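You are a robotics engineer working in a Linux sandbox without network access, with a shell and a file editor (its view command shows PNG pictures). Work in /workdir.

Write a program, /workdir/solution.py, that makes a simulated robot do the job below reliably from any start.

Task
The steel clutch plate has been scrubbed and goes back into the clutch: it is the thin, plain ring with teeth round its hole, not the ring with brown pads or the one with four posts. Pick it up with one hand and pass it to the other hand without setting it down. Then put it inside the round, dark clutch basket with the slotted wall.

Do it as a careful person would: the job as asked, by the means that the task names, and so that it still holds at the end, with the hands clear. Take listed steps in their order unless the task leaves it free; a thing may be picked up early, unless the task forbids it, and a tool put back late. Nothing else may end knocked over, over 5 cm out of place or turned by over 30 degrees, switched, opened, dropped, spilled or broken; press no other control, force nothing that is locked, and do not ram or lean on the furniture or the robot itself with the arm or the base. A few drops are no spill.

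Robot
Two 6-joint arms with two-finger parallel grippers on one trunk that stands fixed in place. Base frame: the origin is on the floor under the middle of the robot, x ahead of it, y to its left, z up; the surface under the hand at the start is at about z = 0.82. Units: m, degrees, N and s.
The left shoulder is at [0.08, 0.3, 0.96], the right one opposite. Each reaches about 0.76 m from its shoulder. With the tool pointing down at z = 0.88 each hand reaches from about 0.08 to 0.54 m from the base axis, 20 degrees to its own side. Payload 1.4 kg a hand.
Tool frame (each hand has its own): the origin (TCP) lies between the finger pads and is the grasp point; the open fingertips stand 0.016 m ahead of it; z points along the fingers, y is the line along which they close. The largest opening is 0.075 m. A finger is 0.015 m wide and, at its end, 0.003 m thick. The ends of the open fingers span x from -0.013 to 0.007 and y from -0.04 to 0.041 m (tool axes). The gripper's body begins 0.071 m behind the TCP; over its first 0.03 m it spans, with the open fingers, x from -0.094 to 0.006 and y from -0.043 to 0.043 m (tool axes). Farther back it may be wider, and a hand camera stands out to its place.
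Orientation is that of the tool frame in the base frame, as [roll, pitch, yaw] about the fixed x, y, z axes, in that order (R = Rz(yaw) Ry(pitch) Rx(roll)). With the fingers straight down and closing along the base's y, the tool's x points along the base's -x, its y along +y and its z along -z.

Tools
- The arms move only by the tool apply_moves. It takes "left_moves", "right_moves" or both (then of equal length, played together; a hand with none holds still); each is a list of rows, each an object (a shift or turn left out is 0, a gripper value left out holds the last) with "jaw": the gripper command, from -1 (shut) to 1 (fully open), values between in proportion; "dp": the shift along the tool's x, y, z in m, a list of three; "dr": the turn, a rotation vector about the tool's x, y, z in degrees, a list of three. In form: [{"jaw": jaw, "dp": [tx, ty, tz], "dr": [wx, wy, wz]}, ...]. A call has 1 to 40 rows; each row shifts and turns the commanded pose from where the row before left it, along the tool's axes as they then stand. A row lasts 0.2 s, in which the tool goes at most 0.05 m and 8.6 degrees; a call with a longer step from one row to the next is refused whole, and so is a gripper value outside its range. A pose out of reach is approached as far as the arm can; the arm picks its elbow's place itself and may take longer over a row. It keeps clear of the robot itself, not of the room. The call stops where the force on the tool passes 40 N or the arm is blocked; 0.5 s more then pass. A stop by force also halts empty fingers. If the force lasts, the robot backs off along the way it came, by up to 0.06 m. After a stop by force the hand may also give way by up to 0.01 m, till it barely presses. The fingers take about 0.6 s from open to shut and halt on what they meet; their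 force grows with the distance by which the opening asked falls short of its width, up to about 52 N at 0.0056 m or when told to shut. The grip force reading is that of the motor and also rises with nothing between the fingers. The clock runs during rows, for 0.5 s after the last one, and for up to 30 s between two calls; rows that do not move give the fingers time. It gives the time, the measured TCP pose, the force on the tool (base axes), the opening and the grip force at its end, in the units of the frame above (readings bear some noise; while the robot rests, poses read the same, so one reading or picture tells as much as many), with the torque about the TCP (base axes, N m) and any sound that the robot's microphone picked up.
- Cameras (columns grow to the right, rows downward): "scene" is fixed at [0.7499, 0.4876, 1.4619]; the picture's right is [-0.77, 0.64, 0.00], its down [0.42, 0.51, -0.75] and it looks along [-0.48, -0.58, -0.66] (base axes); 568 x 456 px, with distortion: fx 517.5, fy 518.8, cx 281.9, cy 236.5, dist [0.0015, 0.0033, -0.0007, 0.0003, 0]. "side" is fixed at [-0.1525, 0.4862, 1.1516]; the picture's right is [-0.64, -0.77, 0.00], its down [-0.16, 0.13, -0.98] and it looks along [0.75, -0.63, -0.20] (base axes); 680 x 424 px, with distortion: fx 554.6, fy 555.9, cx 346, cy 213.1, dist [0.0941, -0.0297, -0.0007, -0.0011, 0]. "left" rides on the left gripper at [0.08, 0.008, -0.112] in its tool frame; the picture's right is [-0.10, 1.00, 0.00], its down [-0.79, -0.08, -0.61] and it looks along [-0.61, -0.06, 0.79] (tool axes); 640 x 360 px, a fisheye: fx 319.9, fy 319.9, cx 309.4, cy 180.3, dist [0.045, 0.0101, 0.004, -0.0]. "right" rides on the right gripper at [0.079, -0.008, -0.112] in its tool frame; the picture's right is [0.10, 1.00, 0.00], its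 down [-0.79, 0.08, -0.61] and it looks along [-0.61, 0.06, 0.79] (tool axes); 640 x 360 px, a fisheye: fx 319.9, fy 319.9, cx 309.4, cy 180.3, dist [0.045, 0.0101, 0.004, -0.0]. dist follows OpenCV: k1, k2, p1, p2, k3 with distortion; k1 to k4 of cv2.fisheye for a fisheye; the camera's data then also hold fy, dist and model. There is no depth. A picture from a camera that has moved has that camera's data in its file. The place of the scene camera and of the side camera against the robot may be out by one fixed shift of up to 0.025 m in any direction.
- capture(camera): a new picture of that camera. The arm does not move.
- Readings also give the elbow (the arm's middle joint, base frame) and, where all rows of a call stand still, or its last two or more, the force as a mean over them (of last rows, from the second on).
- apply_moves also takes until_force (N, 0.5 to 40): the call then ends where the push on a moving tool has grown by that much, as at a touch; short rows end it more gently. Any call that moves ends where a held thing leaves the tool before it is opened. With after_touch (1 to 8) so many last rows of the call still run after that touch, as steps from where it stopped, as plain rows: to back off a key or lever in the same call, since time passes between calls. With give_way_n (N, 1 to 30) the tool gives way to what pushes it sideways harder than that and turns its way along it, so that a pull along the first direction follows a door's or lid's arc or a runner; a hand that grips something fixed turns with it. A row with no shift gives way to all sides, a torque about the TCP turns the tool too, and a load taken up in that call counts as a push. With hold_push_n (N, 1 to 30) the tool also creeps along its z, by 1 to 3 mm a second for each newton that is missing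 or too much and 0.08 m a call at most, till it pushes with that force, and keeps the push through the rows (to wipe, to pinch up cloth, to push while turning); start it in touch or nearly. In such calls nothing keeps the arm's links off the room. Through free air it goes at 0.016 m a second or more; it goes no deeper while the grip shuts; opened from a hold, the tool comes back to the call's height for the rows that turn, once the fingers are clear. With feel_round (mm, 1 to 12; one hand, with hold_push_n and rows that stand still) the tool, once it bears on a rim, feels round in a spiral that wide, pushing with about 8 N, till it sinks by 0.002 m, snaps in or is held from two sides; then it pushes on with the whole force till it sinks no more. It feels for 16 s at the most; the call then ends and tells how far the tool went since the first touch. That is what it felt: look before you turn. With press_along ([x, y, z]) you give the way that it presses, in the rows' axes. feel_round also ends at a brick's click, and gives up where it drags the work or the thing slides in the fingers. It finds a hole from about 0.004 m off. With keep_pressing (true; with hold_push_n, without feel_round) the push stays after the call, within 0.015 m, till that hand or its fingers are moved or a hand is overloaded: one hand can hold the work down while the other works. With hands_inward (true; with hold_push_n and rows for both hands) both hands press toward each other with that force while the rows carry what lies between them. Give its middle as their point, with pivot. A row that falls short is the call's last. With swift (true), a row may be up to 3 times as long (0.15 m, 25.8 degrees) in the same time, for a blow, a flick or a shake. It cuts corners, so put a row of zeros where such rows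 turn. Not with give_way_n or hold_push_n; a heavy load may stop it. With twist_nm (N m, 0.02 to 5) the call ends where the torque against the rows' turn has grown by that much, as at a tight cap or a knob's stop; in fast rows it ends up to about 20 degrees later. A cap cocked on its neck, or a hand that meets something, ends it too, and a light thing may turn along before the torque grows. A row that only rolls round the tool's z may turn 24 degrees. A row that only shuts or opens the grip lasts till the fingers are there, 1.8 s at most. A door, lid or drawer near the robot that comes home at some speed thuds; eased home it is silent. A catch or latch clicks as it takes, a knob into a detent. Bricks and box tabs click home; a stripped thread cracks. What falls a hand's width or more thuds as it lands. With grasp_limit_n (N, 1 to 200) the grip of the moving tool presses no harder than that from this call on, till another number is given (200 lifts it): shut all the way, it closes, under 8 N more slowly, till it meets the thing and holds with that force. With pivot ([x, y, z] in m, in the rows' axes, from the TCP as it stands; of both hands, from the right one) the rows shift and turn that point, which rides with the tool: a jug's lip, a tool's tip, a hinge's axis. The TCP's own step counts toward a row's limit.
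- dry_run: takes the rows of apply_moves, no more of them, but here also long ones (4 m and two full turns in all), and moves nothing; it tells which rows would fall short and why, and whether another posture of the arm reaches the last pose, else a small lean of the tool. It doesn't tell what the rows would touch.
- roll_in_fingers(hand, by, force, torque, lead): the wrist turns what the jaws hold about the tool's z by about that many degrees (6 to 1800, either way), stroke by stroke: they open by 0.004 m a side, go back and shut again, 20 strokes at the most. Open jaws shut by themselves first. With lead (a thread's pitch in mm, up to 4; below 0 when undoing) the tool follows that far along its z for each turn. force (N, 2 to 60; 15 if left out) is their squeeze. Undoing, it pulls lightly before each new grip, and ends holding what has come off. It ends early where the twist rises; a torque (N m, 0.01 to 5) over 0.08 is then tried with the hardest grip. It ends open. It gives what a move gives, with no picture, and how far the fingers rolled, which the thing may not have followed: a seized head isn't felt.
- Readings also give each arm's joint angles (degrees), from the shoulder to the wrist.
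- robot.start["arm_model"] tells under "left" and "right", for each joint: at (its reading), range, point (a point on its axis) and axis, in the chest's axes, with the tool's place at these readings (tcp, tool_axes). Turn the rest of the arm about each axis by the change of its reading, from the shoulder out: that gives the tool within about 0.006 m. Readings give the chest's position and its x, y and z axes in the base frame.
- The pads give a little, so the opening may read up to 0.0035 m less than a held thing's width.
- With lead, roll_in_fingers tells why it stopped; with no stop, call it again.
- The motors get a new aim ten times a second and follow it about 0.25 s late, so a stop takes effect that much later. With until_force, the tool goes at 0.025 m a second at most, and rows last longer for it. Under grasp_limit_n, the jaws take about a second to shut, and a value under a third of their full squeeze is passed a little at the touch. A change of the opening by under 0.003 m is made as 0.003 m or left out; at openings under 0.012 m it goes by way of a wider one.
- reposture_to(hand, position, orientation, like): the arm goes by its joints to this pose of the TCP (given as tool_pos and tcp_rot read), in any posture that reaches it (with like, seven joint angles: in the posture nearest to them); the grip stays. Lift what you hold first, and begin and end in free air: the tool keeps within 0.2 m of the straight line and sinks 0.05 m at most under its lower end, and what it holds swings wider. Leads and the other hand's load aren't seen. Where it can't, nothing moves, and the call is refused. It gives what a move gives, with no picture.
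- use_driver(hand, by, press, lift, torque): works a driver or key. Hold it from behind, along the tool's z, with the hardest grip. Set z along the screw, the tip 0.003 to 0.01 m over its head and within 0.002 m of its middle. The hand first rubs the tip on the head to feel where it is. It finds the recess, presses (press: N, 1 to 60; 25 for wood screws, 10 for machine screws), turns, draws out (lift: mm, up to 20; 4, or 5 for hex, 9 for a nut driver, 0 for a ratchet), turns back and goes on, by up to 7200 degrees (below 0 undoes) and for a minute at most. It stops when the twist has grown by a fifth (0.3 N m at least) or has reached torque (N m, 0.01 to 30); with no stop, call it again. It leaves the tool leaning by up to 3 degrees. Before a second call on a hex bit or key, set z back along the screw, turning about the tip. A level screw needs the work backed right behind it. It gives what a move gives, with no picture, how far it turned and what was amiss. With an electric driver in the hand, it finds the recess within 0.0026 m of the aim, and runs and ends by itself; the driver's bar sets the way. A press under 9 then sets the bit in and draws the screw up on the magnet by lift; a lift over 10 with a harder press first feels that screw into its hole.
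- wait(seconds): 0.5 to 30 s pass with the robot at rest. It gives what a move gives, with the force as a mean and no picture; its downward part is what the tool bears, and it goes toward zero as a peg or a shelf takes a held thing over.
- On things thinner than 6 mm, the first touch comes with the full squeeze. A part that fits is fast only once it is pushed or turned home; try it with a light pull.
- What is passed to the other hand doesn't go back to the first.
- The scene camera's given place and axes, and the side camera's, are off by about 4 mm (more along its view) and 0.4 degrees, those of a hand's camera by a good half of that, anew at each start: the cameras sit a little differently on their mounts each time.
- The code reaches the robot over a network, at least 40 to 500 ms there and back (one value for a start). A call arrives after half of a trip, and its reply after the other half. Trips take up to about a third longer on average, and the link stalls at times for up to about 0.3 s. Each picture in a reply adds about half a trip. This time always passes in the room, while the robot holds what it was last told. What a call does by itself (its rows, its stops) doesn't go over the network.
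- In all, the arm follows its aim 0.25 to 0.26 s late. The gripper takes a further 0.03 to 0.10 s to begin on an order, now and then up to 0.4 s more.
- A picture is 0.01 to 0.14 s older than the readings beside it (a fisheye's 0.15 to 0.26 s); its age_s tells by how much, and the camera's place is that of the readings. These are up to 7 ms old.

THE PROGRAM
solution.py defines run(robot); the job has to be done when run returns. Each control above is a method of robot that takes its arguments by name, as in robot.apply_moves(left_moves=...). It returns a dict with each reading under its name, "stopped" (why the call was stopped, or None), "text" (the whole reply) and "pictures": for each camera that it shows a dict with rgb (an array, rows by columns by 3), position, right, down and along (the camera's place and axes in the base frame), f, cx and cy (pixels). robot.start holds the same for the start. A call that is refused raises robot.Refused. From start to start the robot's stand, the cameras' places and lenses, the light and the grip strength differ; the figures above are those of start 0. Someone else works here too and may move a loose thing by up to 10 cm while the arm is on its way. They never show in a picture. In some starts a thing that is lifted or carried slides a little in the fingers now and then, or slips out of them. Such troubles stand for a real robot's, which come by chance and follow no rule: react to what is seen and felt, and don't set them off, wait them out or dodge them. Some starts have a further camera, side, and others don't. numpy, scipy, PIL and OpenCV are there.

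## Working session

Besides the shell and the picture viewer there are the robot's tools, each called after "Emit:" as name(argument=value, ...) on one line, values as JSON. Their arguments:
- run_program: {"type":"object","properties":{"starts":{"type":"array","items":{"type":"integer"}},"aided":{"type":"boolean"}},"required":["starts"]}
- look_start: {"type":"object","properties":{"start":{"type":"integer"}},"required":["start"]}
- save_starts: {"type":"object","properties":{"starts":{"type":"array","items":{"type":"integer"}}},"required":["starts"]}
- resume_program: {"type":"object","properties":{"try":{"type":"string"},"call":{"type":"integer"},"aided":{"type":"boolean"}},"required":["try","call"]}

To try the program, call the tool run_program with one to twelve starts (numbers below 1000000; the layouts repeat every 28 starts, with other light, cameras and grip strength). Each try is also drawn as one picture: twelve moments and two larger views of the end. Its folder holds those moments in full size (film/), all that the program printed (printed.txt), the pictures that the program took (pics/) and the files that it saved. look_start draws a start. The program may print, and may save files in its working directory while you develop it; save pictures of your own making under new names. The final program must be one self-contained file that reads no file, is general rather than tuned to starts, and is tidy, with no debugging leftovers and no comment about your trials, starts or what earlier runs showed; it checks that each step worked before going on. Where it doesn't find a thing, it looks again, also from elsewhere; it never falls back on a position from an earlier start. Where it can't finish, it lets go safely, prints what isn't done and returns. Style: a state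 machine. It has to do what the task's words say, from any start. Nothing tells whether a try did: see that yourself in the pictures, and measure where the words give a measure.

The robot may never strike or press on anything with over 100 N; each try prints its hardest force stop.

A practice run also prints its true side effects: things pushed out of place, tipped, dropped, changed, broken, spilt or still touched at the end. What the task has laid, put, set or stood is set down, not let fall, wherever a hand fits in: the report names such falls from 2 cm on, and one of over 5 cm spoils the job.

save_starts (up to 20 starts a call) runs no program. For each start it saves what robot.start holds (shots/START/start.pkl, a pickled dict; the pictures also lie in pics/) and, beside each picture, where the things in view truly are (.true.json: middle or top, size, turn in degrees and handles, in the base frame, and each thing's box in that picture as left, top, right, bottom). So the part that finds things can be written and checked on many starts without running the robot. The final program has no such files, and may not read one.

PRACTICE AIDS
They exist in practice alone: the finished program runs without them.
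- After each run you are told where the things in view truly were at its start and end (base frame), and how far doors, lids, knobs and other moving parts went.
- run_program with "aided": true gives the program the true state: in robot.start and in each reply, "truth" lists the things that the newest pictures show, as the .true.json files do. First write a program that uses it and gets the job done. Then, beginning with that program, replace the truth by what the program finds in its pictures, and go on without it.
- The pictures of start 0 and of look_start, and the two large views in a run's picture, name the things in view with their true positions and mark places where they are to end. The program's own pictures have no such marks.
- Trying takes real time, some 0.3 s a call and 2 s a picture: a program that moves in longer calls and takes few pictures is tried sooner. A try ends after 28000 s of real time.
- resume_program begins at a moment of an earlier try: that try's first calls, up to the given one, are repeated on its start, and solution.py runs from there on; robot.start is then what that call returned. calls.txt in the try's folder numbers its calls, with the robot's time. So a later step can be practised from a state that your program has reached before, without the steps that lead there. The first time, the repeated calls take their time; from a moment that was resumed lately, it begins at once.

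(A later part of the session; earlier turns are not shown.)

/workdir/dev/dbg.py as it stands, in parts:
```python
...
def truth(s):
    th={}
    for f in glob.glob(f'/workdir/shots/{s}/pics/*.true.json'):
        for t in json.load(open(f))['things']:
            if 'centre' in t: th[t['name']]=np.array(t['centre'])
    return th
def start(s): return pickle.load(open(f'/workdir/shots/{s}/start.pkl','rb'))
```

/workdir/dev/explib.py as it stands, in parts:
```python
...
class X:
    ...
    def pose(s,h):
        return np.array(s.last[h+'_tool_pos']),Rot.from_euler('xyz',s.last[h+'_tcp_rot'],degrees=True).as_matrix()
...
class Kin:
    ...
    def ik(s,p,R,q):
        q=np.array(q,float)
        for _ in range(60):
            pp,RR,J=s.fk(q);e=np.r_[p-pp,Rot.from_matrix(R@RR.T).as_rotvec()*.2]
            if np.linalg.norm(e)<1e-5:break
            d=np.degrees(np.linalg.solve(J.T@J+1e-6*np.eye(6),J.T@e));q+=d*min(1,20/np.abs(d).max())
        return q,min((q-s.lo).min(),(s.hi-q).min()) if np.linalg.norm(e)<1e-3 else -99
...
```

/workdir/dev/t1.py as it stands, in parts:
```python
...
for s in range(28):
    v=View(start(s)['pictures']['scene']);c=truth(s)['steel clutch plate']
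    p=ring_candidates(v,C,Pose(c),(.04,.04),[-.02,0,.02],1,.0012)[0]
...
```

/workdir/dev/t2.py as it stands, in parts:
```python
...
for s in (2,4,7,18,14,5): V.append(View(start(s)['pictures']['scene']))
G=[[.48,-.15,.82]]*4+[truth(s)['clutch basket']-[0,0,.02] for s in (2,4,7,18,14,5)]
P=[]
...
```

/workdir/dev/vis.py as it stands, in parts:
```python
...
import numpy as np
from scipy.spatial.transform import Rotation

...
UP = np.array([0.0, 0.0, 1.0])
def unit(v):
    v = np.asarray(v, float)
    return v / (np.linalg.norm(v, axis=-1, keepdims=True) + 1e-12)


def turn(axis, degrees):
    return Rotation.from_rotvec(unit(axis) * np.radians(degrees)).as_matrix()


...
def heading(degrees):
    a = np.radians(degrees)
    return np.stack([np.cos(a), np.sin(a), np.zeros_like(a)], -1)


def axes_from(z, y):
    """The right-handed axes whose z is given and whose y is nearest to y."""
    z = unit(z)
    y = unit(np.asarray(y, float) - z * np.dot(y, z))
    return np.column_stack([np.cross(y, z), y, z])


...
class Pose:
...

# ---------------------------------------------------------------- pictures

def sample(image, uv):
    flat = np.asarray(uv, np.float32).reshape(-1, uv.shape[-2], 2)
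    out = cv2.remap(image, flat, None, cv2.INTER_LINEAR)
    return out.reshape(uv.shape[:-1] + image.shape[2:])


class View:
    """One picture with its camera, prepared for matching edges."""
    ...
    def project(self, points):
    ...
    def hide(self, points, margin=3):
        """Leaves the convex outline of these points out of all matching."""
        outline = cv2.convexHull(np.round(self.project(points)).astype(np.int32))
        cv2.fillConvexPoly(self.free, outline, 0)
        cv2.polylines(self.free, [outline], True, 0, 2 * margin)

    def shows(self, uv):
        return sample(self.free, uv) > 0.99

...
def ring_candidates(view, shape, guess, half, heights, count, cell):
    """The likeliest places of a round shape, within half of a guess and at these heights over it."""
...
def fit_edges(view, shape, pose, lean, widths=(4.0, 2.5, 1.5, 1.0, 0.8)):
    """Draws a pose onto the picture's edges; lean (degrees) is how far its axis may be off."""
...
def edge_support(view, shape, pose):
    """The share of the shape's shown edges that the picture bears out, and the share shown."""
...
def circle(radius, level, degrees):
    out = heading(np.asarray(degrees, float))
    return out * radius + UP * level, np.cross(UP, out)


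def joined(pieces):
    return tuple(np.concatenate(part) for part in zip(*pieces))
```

View /tmp/a.png

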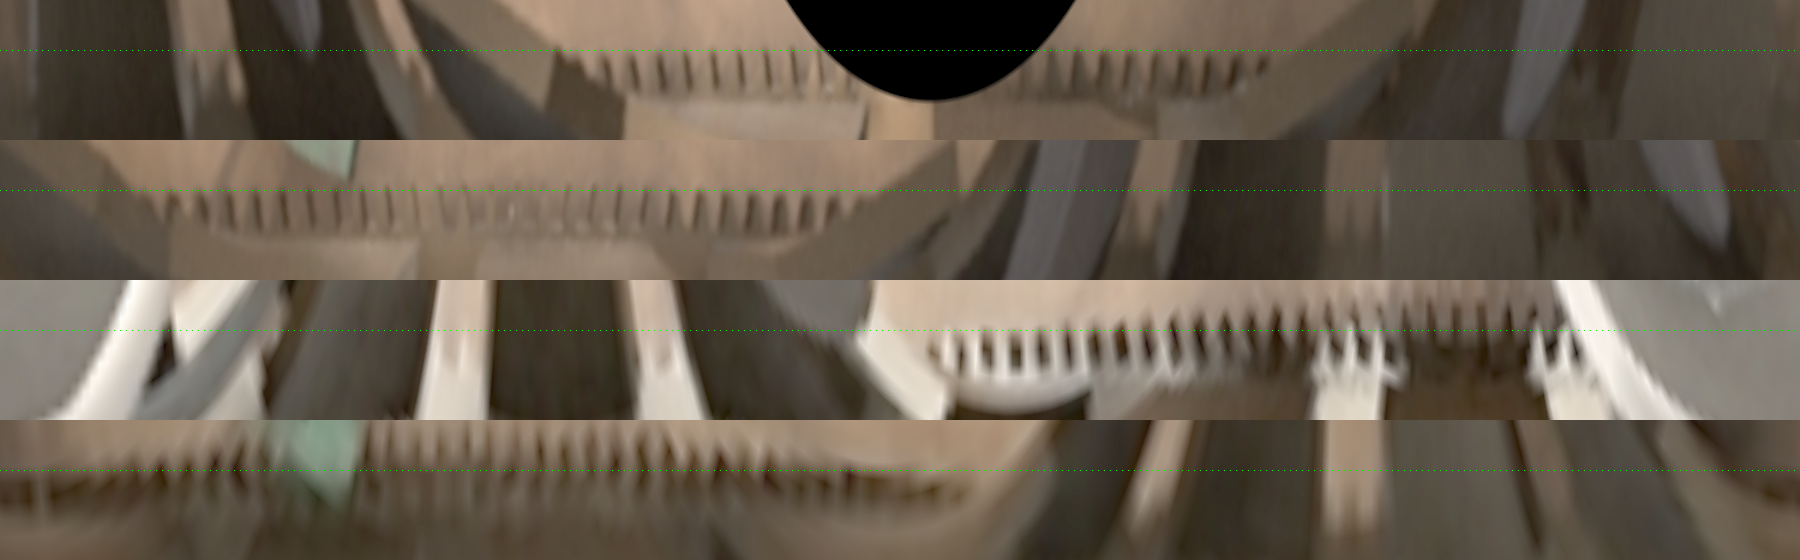

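```bash
cd /workdir/dev; cat > shapes.py <<'E'
from vis import *


# ---------------------------------------------------------------- the things

class Plate:
    """The steel plate: a flat ring with teeth round its hole. Origin in its middle, z its axis."""
    RADIUS, TOOTH_TIP, TOOTH_ROOT, TEETH, THICKNESS = 0.054, 0.0242, 0.0275, 21, 0.002
    WALL_MIDDLE = (RADIUS + TOOTH_TIP) / 2
    RINGS = [(0.0, [(RADIUS, 1.0), (0.026, 0.5)])]
    SPINS = (0,)

    @classmethod
    def edges(cls, eye):
        points, tangents = circle(cls.RADIUS, 0.0, np.arange(0, 360, 2.5))
        facing = ((eye - points)[:, :2] * points[:, :2]).sum(1) > 0
        points[:, 2] = np.sign(eye[2]) * np.where(facing, -0.5, 0.5) * cls.THICKNESS
        return points, tangents

    @classmethod
    def outline(cls, pose):
        return pose(circle(cls.RADIUS, 0.0, np.arange(0, 360, 10))[0])

    @classmethod
    def teeth(cls, view, pose):
        """How evenly (0 to 1) the colour round the hole swings at the pitch of the teeth."""
        per_tooth = 8
        degrees = np.arange(cls.TEETH * per_tooth) * 360 / (cls.TEETH * per_tooth)
        uv = view.project(pose(circle((cls.TOOTH_TIP + cls.TOOTH_ROOT) / 2, 0.0, degrees)[0]))
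        colour = sample(view.colour, uv)
        swing = colour - uniform_filter1d(colour, per_tooth, axis=0, mode="wrap")
        wave = np.exp(1j * np.radians(degrees) * cls.TEETH)[:, None]
        span = 2 * per_tooth
        tuned = uniform_filter1d(swing * wave, span, axis=0, mode="wrap")
        power = uniform_filter1d((swing ** 2).sum(1), span, mode="wrap")
        shown = uniform_filter1d(view.shows(uv).astype(float), span, mode="wrap") > 0.99
        if shown.mean() < 0.2:
            return 0.0
        return float(np.abs((2 * (tuned ** 2).sum(1) / (power + view.grain ** 2))[shown].mean()))

    @classmethod
    def clutter(cls, view, pose):
        """The share of the hole that shows edges; the hub has a boss there."""
        points = np.concatenate([circle(r, 0.0, np.arange(0, 360, 12))[0] for r in (0.006, 0.011, 0.016)])
        uv = view.project(pose(points))
        steep = np.hypot(sample(view.slope_u, uv), sample(view.slope_v, uv)).max(1)
        return float(((steep > 4 * view.grain) & view.shows(uv)).mean())


class Basket:
    """The clutch basket: a toothed base with a slotted wall. Origin under its middle, a slot on x."""
    INNER, OUTER, BORE = 0.0567, 0.0624, 0.0112
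    FLOOR, BOSS, HEIGHT, SLOTS, SLOT_ANGLE = 0.0055, 0.008, 0.040, 8, 13.5
    RINGS = [(FLOOR, [(BORE, 0.7), (0.064, 0.6)]), (HEIGHT, [(0.060, 1.0)])]
    SPINS = (0, 11, 22, 34)

    @classmethod
    def edges(cls, eye):
        pitch = 360 / cls.SLOTS
        slots = np.arange(cls.SLOTS)[:, None] * pitch
        walls = (slots + np.linspace(cls.SLOT_ANGLE / 2 + 2, pitch - cls.SLOT_ANGLE / 2 - 2, 9)).ravel()
        sides = (slots + np.array([-0.5, 0.5]) * cls.SLOT_ANGLE).ravel()
        pieces = [circle(cls.INNER, cls.HEIGHT, walls), circle(cls.OUTER, cls.HEIGHT, walls),
                  circle(cls.INNER, cls.FLOOR, walls[::2]), circle(cls.BORE, cls.BOSS, np.arange(0, 360, 12))]
        for level in np.linspace(cls.FLOOR + 0.004, cls.HEIGHT - 0.003, 6):
            for radius in (cls.INNER, cls.OUTER):
                pieces.append((circle(radius, level, sides)[0], np.tile(UP, (len(sides), 1))))
        points, tangents = joined(pieces)
        seen = ~cls.behind_wall(points, eye)
        return points[seen], tangents[seen]

    @classmethod
    def behind_wall(cls, points, eye):
        way = points[:, None] + unit(eye - points)[:, None] * np.arange(0.001, 0.1, 0.0015)[:, None]
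        radius = np.hypot(way[..., 0], way[..., 1])
        pitch = 360 / cls.SLOTS
        bearing = np.degrees(np.arctan2(way[..., 1], way[..., 0]))
        from_slot = np.abs((bearing + pitch / 2) % pitch - pitch / 2)
        return ((radius > cls.INNER + 0.0002) & (radius < cls.OUTER - 0.0002)
                & (way[..., 2] < cls.HEIGHT) & (from_slot > cls.SLOT_ANGLE / 2 + 0.2)).any(1)


class Box:
    """The carton under the plate. Origin in the middle of its top, x across its narrow side."""
    HALF = np.array([0.020, 0.065, 0.055])

    @classmethod
    def edges(cls, eye):
        middle = -UP * cls.HALF[2]
        pieces = []
        for run in range(3):
            a, b = (run + 1) % 3, (run + 2) % 3
            steps = np.arange(-cls.HALF[run] + 0.002, cls.HALF[run] - 0.001, 0.004)
            for side_a, side_b in ((-1, -1), (-1, 1), (1, -1), (1, 1)):
                if side_a * (eye - middle)[a] > cls.HALF[a] or side_b * (eye - middle)[b] > cls.HALF[b]:
                    points = np.zeros((len(steps), 3))
                    points[:, run], points[:, a], points[:, b] = steps, side_a * cls.HALF[a], side_b * cls.HALF[b]
                    pieces.append((points + middle, np.tile(np.eye(3)[run], (len(steps), 1))))
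        return joined(pieces)


FINGER = np.array([(0.006, -0.001, 0.015), (0.006, 0.003, 0.015), (-0.004, -0.001, 0.015),
                   (0.006, 0.022, -0.052), (0.006, 0.025, -0.065), (0.006, -0.001, -0.065),
                   (-0.075, -0.001, -0.062), (-0.075, 0.025, -0.065)])
RAIL = np.array([(x, y, z) for x in (-0.03, 0.006) for y in (-0.046, 0.046) for z in (-0.060, -0.100)])


def hide_gripper(view, tool, opening, margin=3):
    for side in (-1, 1):
        view.hide(tool((FINGER + (0, opening / 2, 0)) * (1, side, 1)), margin)
    view.hide(tool(RAIL), margin)
E
sed -i 's/^from scipy.spatial.transform import Rotation/from scipy.ndimage import uniform_filter1d\nfrom scipy.spatial.transform import Rotation/' vis.py
cat > t4.py <<'E'
from shapes import *
from dbg import *
for s in range(28):
    v=View(start(s)['pictures']['scene']);c=truth(s)['steel clutch plate'];t=time.time()
    cs=ring_candidates(v,Plate,Pose([.55,.05,.82]),(.3,.5),np.arange(-.02,.16,.025),10,.002)
    r=[]
    for p in cs:
        p=fit_edges(v,Plate,p,.4,(2,1.5,1,.8));r.append((edge_support(v,Plate,p)[0],Plate.teeth(v,p),Plate.clutter(v,p),np.linalg.norm(p.p-c)<.04,p.p))
    good=[x for x in r if x[3]];bad=sorted([x for x in r if not x[3]],key=lambda x:-x[0]-x[1])[:2]
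    o=[np.round(x[:3],2) for x in sorted(good,key=lambda x:-x[0]-x[1])[:1]]
    cs=ring_candidates(v,Basket,Pose([.5,0,.82]),(.25,.45),[-.02,0,.02],4,.002);b=truth(s)['clutch basket']-[0,0,.02]
    rb=[]
    for q in cs:
        ps=[fit_edges(v,Basket,Pose(q.p,turn(UP,a)),.4,(2,1.5,1)) for a in Basket.SPINS];p=max(ps,key=lambda p:edge_support(v,Basket,p)[0])
        rb.append((round(edge_support(v,Basket,p)[0],2),np.linalg.norm(p.p-b)<.04))
    print(s,o,'bad',[(np.round(x[:3],2),x[4].round(2)) for x in bad[:1]],'B',max([x[0] for x in rb if x[1]],default=None),max([x[0] for x in rb if not x[1]],default=None),round(time.time()-t,1))
E
python3 t4.py | sed 's/array//g'
cat > k3.py <<'E'
import sys;sys.path.insert(0,'.')
from explib import Kin
from vis import *
from dbg import *
S=start(0);KL,KR=Kin(S,'left'),Kin(S,'right')
for c in ([.42,.03,.96],[.42,.03,1.0],[.44,.03,1.0]):
 for az in (-45,-60,-75):
  for tilt in (20,30,40):
    d=heading(az);zl=d*np.cos(np.radians(tilt))-UP*np.sin(np.radians(tilt));RL=axes_from(zl,-UP);n=-RL[:,1]
    pl=np.array(c)-RL@[-.024,0,.038];ql,ml=KL.ik(pl,RL,[0,25,120,-40,30,90])
    RR=axes_from(-n,-zl);pr=np.array(c)+zl*.039
    qr,mr=KR.ik(pr,RR,[30,25,80,60,90,0]);qb,mb=KR.ik(pr+n*.07,RR,qr)
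    if min(ml,mr,mb)>8:print(c,az,tilt,ql.round(0),qr.round(0),qb.round(0),round(min(ml,mr,mb)))
for c in ([.48,-.15,.86],[.53,-.15,.86],[.48,-.1,.86],[.53,-.05,.86],[.40,-.15,.86],[.46,-.25,.86]):
  out=[]
  for a in (22,0,-22,-45,-90):
    u=heading(a);ms=[]
    for th,up in ((12,0),(25,.05)):
      R=axes_from(-UP*np.cos(np.radians(th))+u*np.sin(np.radians(th)),-u);q,m=KR.ik(np.array(c)+u*.04+UP*up,R,[20,40,70,60,90,-70-a]);ms.append(round(m))
    out.append((a,ms))
  print(c,out)
E
python3 k3.py
```

```text
0 [([0.76, 0.45, 0.  ])] bad [(([0.94, 0.24, 0.58]), ([0.7 , 0.05, 0.8 ]))] B 0.71 0.4 1.0
1 [([0.74, 0.17, 0.08])] bad [(([0.92, 0.24, 0.9 ]), ([0.79, 0.1 , 0.8 ]))] B None 0.42 1.0
2 [([0.76, 0.35, 0.03])] bad [(([0.95, 0.23, 0.74]), ([0.71, 0.14, 0.8 ]))] B 0.68 0.36 1.0
3 [] bad [(([0.81, 0.03, 0.78]), ([0.74, 0.29, 0.93]))] B None 0.36 1.0
4 [([0.87, 0.72, 0.01])] bad [(([0.98, 0.27, 0.64]), ([0.79, 0.09, 0.79]))] B 0.66 0.44 1.0
5 [([0.87, 0.49, 0.  ])] bad [(([0.93, 0.11, 0.62]), ([0.73, 0.09, 0.79]))] B 0.74 0.4 1.0
6 [] bad [(([0.71, 0.07, 0.8 ]), ([ 0.37, -0.02,  0.94]))] B 0.66 0.46 1.0
7 [([0.72, 0.02, 0.  ])] bad [(([0.82, 0.26, 0.89]), ([0.78, 0.12, 0.8 ]))] B 0.7 0.4 1.0
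8 [([0.74, 0.61, 0.  ])] bad [(([0.91, 0.2 , 0.57]), ([0.74, 0.09, 0.79]))] B 0.64 0.31 1.0
9 [([0.64, 0.12, 0.2 ])] bad [(([0.86, 0.27, 0.51]), ([0.71, 0.05, 0.78]))] B 0.62 0.22 1.0
10 [([0.88, 0.3 , 0.  ])] bad [(([0.92, 0.22, 0.69]), ([0.76, 0.06, 0.8 ]))] B 0.76 0.39 1.0
11 [([0.86, 0.46, 0.  ])] bad [(([0.93, 0.26, 0.58]), ([0.74, 0.09, 0.8 ]))] B 0.74 0.39 1.0
12 [([0.6 , 0.85, 0.  ])] bad [(([0.93, 0.14, 0.53]), ([0.71, 0.06, 0.79]))] B 0.62 0.27 1.0
13 [([0.79, 0.37, 0.  ])] bad [(([0.91, 0.18, 0.7 ]), ([0.78, 0.03, 0.79]))] B 0.7 0.24 0.9
14 [([0.8 , 0.11, 0.  ])] bad [(([0.89, 0.2 , 0.67]), ([0.72, 0.09, 0.8 ]))] B 0.69 0.37 1.0
15 [([0.68, 0.57, 0.  ])] bad [(([0.87, 0.13, 0.59]), ([0.71, 0.04, 0.8 ]))] B 0.68 0.33 1.0
16 [([0.84, 0.28, 0.  ])] bad [(([0.93, 0.21, 0.69]), ([0.78, 0.03, 0.8 ]))] B 0.75 0.44 0.9
17 [([0.9 , 0.29, 0.  ])] bad [(([0.94, 0.25, 0.6 ]), ([0.74, 0.09, 0.79]))] B 0.72 0.48 1.0
18 [([0.71, 0.52, 0.  ])] bad [(([0.98, 0.35, 0.62]), ([0.72, 0.1 , 0.79]))] B 0.61 0.22 1.0
19 [([0.88, 0.41, 0.  ])] bad [(([0.94, 0.29, 0.63]), ([0.79, 0.06, 0.8 ]))] B 0.73 0.42 1.0
20 [([0.59, 0.2 , 0.03])] bad [(([0.87, 0.19, 0.58]), ([0.74, 0.1 , 0.78]))] B 0.54 0.3 1.0
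21 [([0.71, 0.36, 0.03])] bad [(([0.92, 0.13, 0.84]), ([0.74, 0.08, 0.79]))] B None 0.39 1.0
22 [([0.64, 0.08, 0.  ])] bad [(([0.91, 0.21, 0.74]), ([0.78, 0.1 , 0.79]))] B 0.72 0.32 1.0
23 [([0.84, 0.13, 0.03])] bad [(([0.93, 0.28, 0.61]), ([0.73, 0.11, 0.78]))] B 0.68 0.46 1.0
24 [([0.53, 0.19, 0.24])] bad [(([0.77, 0.08, 0.8 ]), ([ 0.37, -0.06,  0.91]))] B 0.73 0.34 1.0
25 [([0.85, 0.3 , 0.  ])] bad [(([0.93, 0.23, 0.59]), ([0.76, 0.05, 0.8 ]))] B 0.71 0.44 1.0
26 [([0.67, 0.13, 0.07])] bad [(([0.9 , 0.2 , 0.86]), ([0.74, 0.17, 0.78]))] B 0.62 0.24 1.0
27 [([0.83, 0.21, 0.02])] bad [(([0.91, 0.21, 0.56]), ([0.73, 0.1 , 0.78]))] B 0.66 0.44 1.0
[0.48, -0.15, 0.86] [(22, [31, 31]), (0, [34, 47]), (-22, [29, 37]), (-45, [22, 23]), (-90, [11, -99])]
[0.53, -0.15, 0.86] [(22, [29, 29]), (0, [23, 40]), (-22, [11, 28]), (-45, [-99, -99]), (-90, [-99, -99])]
[0.48, -0.1, 0.86] [(22, [34, 37]), (0, [29, 42]), (-22, [22, 30]), (-45, [13, 12]), (-90, [2, -99])]
[0.53, -0.05, 0.86] [(22, [-99, 36]), (0, [-99, 22]), (-22, [-99, -99]), (-45, [-99, -99]), (-90, [-99, -99])]
[0.4, -0.15, 0.86] [(22, [36, 36]), (0, [44, 52]), (-22, [40, 44]), (-45, [34, 31]), (-90, [25, 7])]
[0.46, -0.25, 0.86] [(22, [20, 19]), (0, [41, 41]), (-22, [39, 48]), (-45, [34, 37]), (-90, [23, 10])]
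```

```bash
cd /workdir/dev; cat > k4.py <<'E'
from explib import Kin
from vis import *
from dbg import *
S=start(0);KL,KR=Kin(S,'left'),Kin(S,'right')
res=[]
for c in ([.42,.02,.97],):
 for naz in (-90,-120,-150):
  for tilt in (20,30,40):
   n=UP*np.cos(np.radians(tilt))+heading(naz)*np.sin(np.radians(tilt))
   for az in (-40,-55,-70):
    zl=heading(az);zl=unit(zl-UP*(zl@n)/n[2]);RL=axes_from(zl,-n)
    pl=np.array(c)-RL@[-.024,0,.038];ql,ml=KL.ik(pl,RL,[0,25,120,-40,30,90])
    for ga in (-60,-90):
      g=heading(ga);g=unit(g-UP*(g@n)/n[2])
      RR=axes_from(-n,-g);pr=np.array(c)+g*.039
      qr,mr=KR.ik(pr,RR,[30,25,80,60,90,0]);qb,mb=KR.ik(pr+n*.07,RR,qr)
      res.append((round(min(ml,mr,mb)),c,naz,tilt,az,ga,ql.round(0),qr.round(0),qb.round(0)))
for t in (20,30,40):
  for r in sorted([r for r in res if r[3]==t],key=lambda r:-r[0])[:5]:print(*r)
print('facing')
res=[]
for c in ([.42,.0,.97],[.46,0,.99],[.42,.04,.97]):
 for az in (-60,-75,-90):
  for el in (0,-15,-30):
    zl=heading(az)*np.cos(np.radians(el))-UP*np.sin(np.radians(el))*1
    for spin in (0,90,180,270):
      yl=turn(zl,spin)@axes_from(zl,UP)[:,1]
      RL=axes_from(zl,yl);ql,ml=KL.ik(np.array(c)-yl*.039-zl*.014,RL,[0,30,110,-40,30,0])
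      for s2 in (-60,0,60):
        y2=turn(zl,s2)@-yl
        RR=axes_from(-zl,y2);pr=np.array(c)-y2*.039
        qr,mr=KR.ik(pr,RR,[0,30,110,-40,150,0]);qb,mb=KR.ik(pr+zl*.07,RR,qr)
        res.append((round(min(ml,mr,mb)),c,az,el,spin,s2,ql.round(0),qr.round(0),qb.round(0)))
for r in sorted(res,key=lambda r:-r[0])[:8]:print(*r)
E
python3 k4.py
```

```text
15 [0.42, 0.02, 0.97] -150 20 -70 -90 [ 15.  19. 141. -64.  35.  65.] [35. 31. 69. 60. 92. 37.] [36. 28. 59. 73. 92. 37.]
13 [0.42, 0.02, 0.97] -120 20 -40 -90 [ 32.  10. 157. -73.  82.  70.] [32. 34. 67. 61. 81. 35.] [30. 31. 56. 75. 80. 33.]
13 [0.42, 0.02, 0.97] -120 20 -55 -90 [ 22.   8. 149. -56.  57.  66.] [32. 34. 67. 61. 81. 35.] [30. 31. 56. 75. 80. 33.]
13 [0.42, 0.02, 0.97] -120 20 -70 -90 [ 16.  10. 136. -34.  38.  57.] [32. 34. 67. 61. 81. 35.] [30. 31. 56. 75. 80. 33.]
6 [0.42, 0.02, 0.97] -150 20 -70 -60 [ 15.  19. 141. -64.  35.  65.] [37. 39. 54. 67. 92.  7.] [38. 38. 40. 82. 93.  7.]
32 [0.42, 0.02, 0.97] -120 30 -70 -90 [ 17.   7. 129. -15.  42.  43.] [30. 25. 84. 44. 76. 37.] [27. 18. 80. 56. 74. 34.]
31 [0.42, 0.02, 0.97] -150 30 -70 -90 [ 15.  16. 140. -57.  36.  52.] [36. 21. 87. 42. 93. 39.] [36. 13. 84. 53. 93. 39.]
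30 [0.42, 0.02, 0.97] -120 30 -55 -90 [ 23.   3. 145. -42.  59.  54.] [30. 25. 84. 44. 76. 37.] [27. 18. 80. 56. 74. 34.]
29 [0.42, 0.02, 0.97] -150 30 -70 -60 [ 15.  16. 140. -57.  36.  52.] [38. 27. 75. 48. 94.  7.] [38. 21. 71. 59. 94.  7.]
27 [0.42, 0.02, 0.97] -120 30 -55 -60 [ 23.   3. 145. -42.  59.  54.] [32. 30. 73. 49. 76.  9.] [29. 24. 69. 61. 75.  7.]
45 [0.42, 0.02, 0.97] -120 40 -70 -60 [ 19.   6. 121.   4.  47.  30.] [30. 23. 90. 32. 71. 13.] [26. 14. 89. 42. 69. 10.]
45 [0.42, 0.02, 0.97] -120 40 -70 -90 [ 19.   6. 121.   4.  47.  30.] [28. 20. 99. 26. 70. 41.] [25. 10. 98. 37. 68. 38.]
35 [0.42, 0.02, 0.97] -120 40 -55 -60 [ 24.  -1. 140. -27.  61.  43.] [30. 23. 90. 32. 71. 13.] [26. 14. 89. 42. 69. 10.]
35 [0.42, 0.02, 0.97] -120 40 -55 -90 [ 24.  -1. 140. -27.  61.  43.] [28. 20. 99. 26. 70. 41.] [25. 10. 98. 37. 68. 38.]
35 [0.42, 0.02, 0.97] -150 40 -70 -60 [ 16.  13. 139. -48.  37.  39.] [38. 19. 91. 30. 95.  6.] [39.  9. 92. 40. 96.  7.]
facing
12 [0.42, 0.04, 0.97] -90 0 270 -60 [ 14.  18. 138. -65.  14.  -0.] [ 23.  46. 106. -61.  23.  60.] [ 14.  42. 113. -65.  14.  60.]
12 [0.42, 0.04, 0.97] -90 0 270 0 [ 14.  18. 138. -65.  14.  -0.] [ 24.  34. 110. -54.  24.   0.] [ 15.  31. 116. -57.  15.   0.]
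12 [0.42, 0.04, 0.97] -90 0 270 60 [ 14.  18. 138. -65.  14.  -0.] [ 27.  24. 124. -58.  27. -60.] [ 17.  20. 131. -60.  17. -60.]
9 [0.42, 0.0, 0.97] -90 0 270 60 [ 20.  20. 135. -64.  20.  -0.] [ 21.  21. 128. -59.  21. -60.] [ 11.  18. 133. -61.  11. -60.]
9 [0.42, 0.04, 0.97] -90 0 180 0 [ 11.  31. 117. -58.  11.  90.] [ 23.  48. 109. -68.  23.  90.] [ 14.  46. 116. -72.  14.  90.]
9 [0.42, 0.04, 0.97] -90 0 180 60 [ 11.  31. 117. -58.  11.  90.] [ 23.  41. 106. -57.  23.  30.] [ 14.  37. 113. -60.  14.  30.]
8 [0.46, 0, 0.99] -90 0 0 0 [ 19.  37. 128. -75.  19. -90.] [ 21.  23. 124. -57.  21. -90.] [ 10.  20. 129. -59.  10. -90.]
7 [0.42, 0.0, 0.97] -90 0 180 0 [ 17.  33. 114. -57.  17.  90.] [ 18.  47. 114. -70.  18.  90.] [  9.  45. 118. -73.   9.  90.]
```

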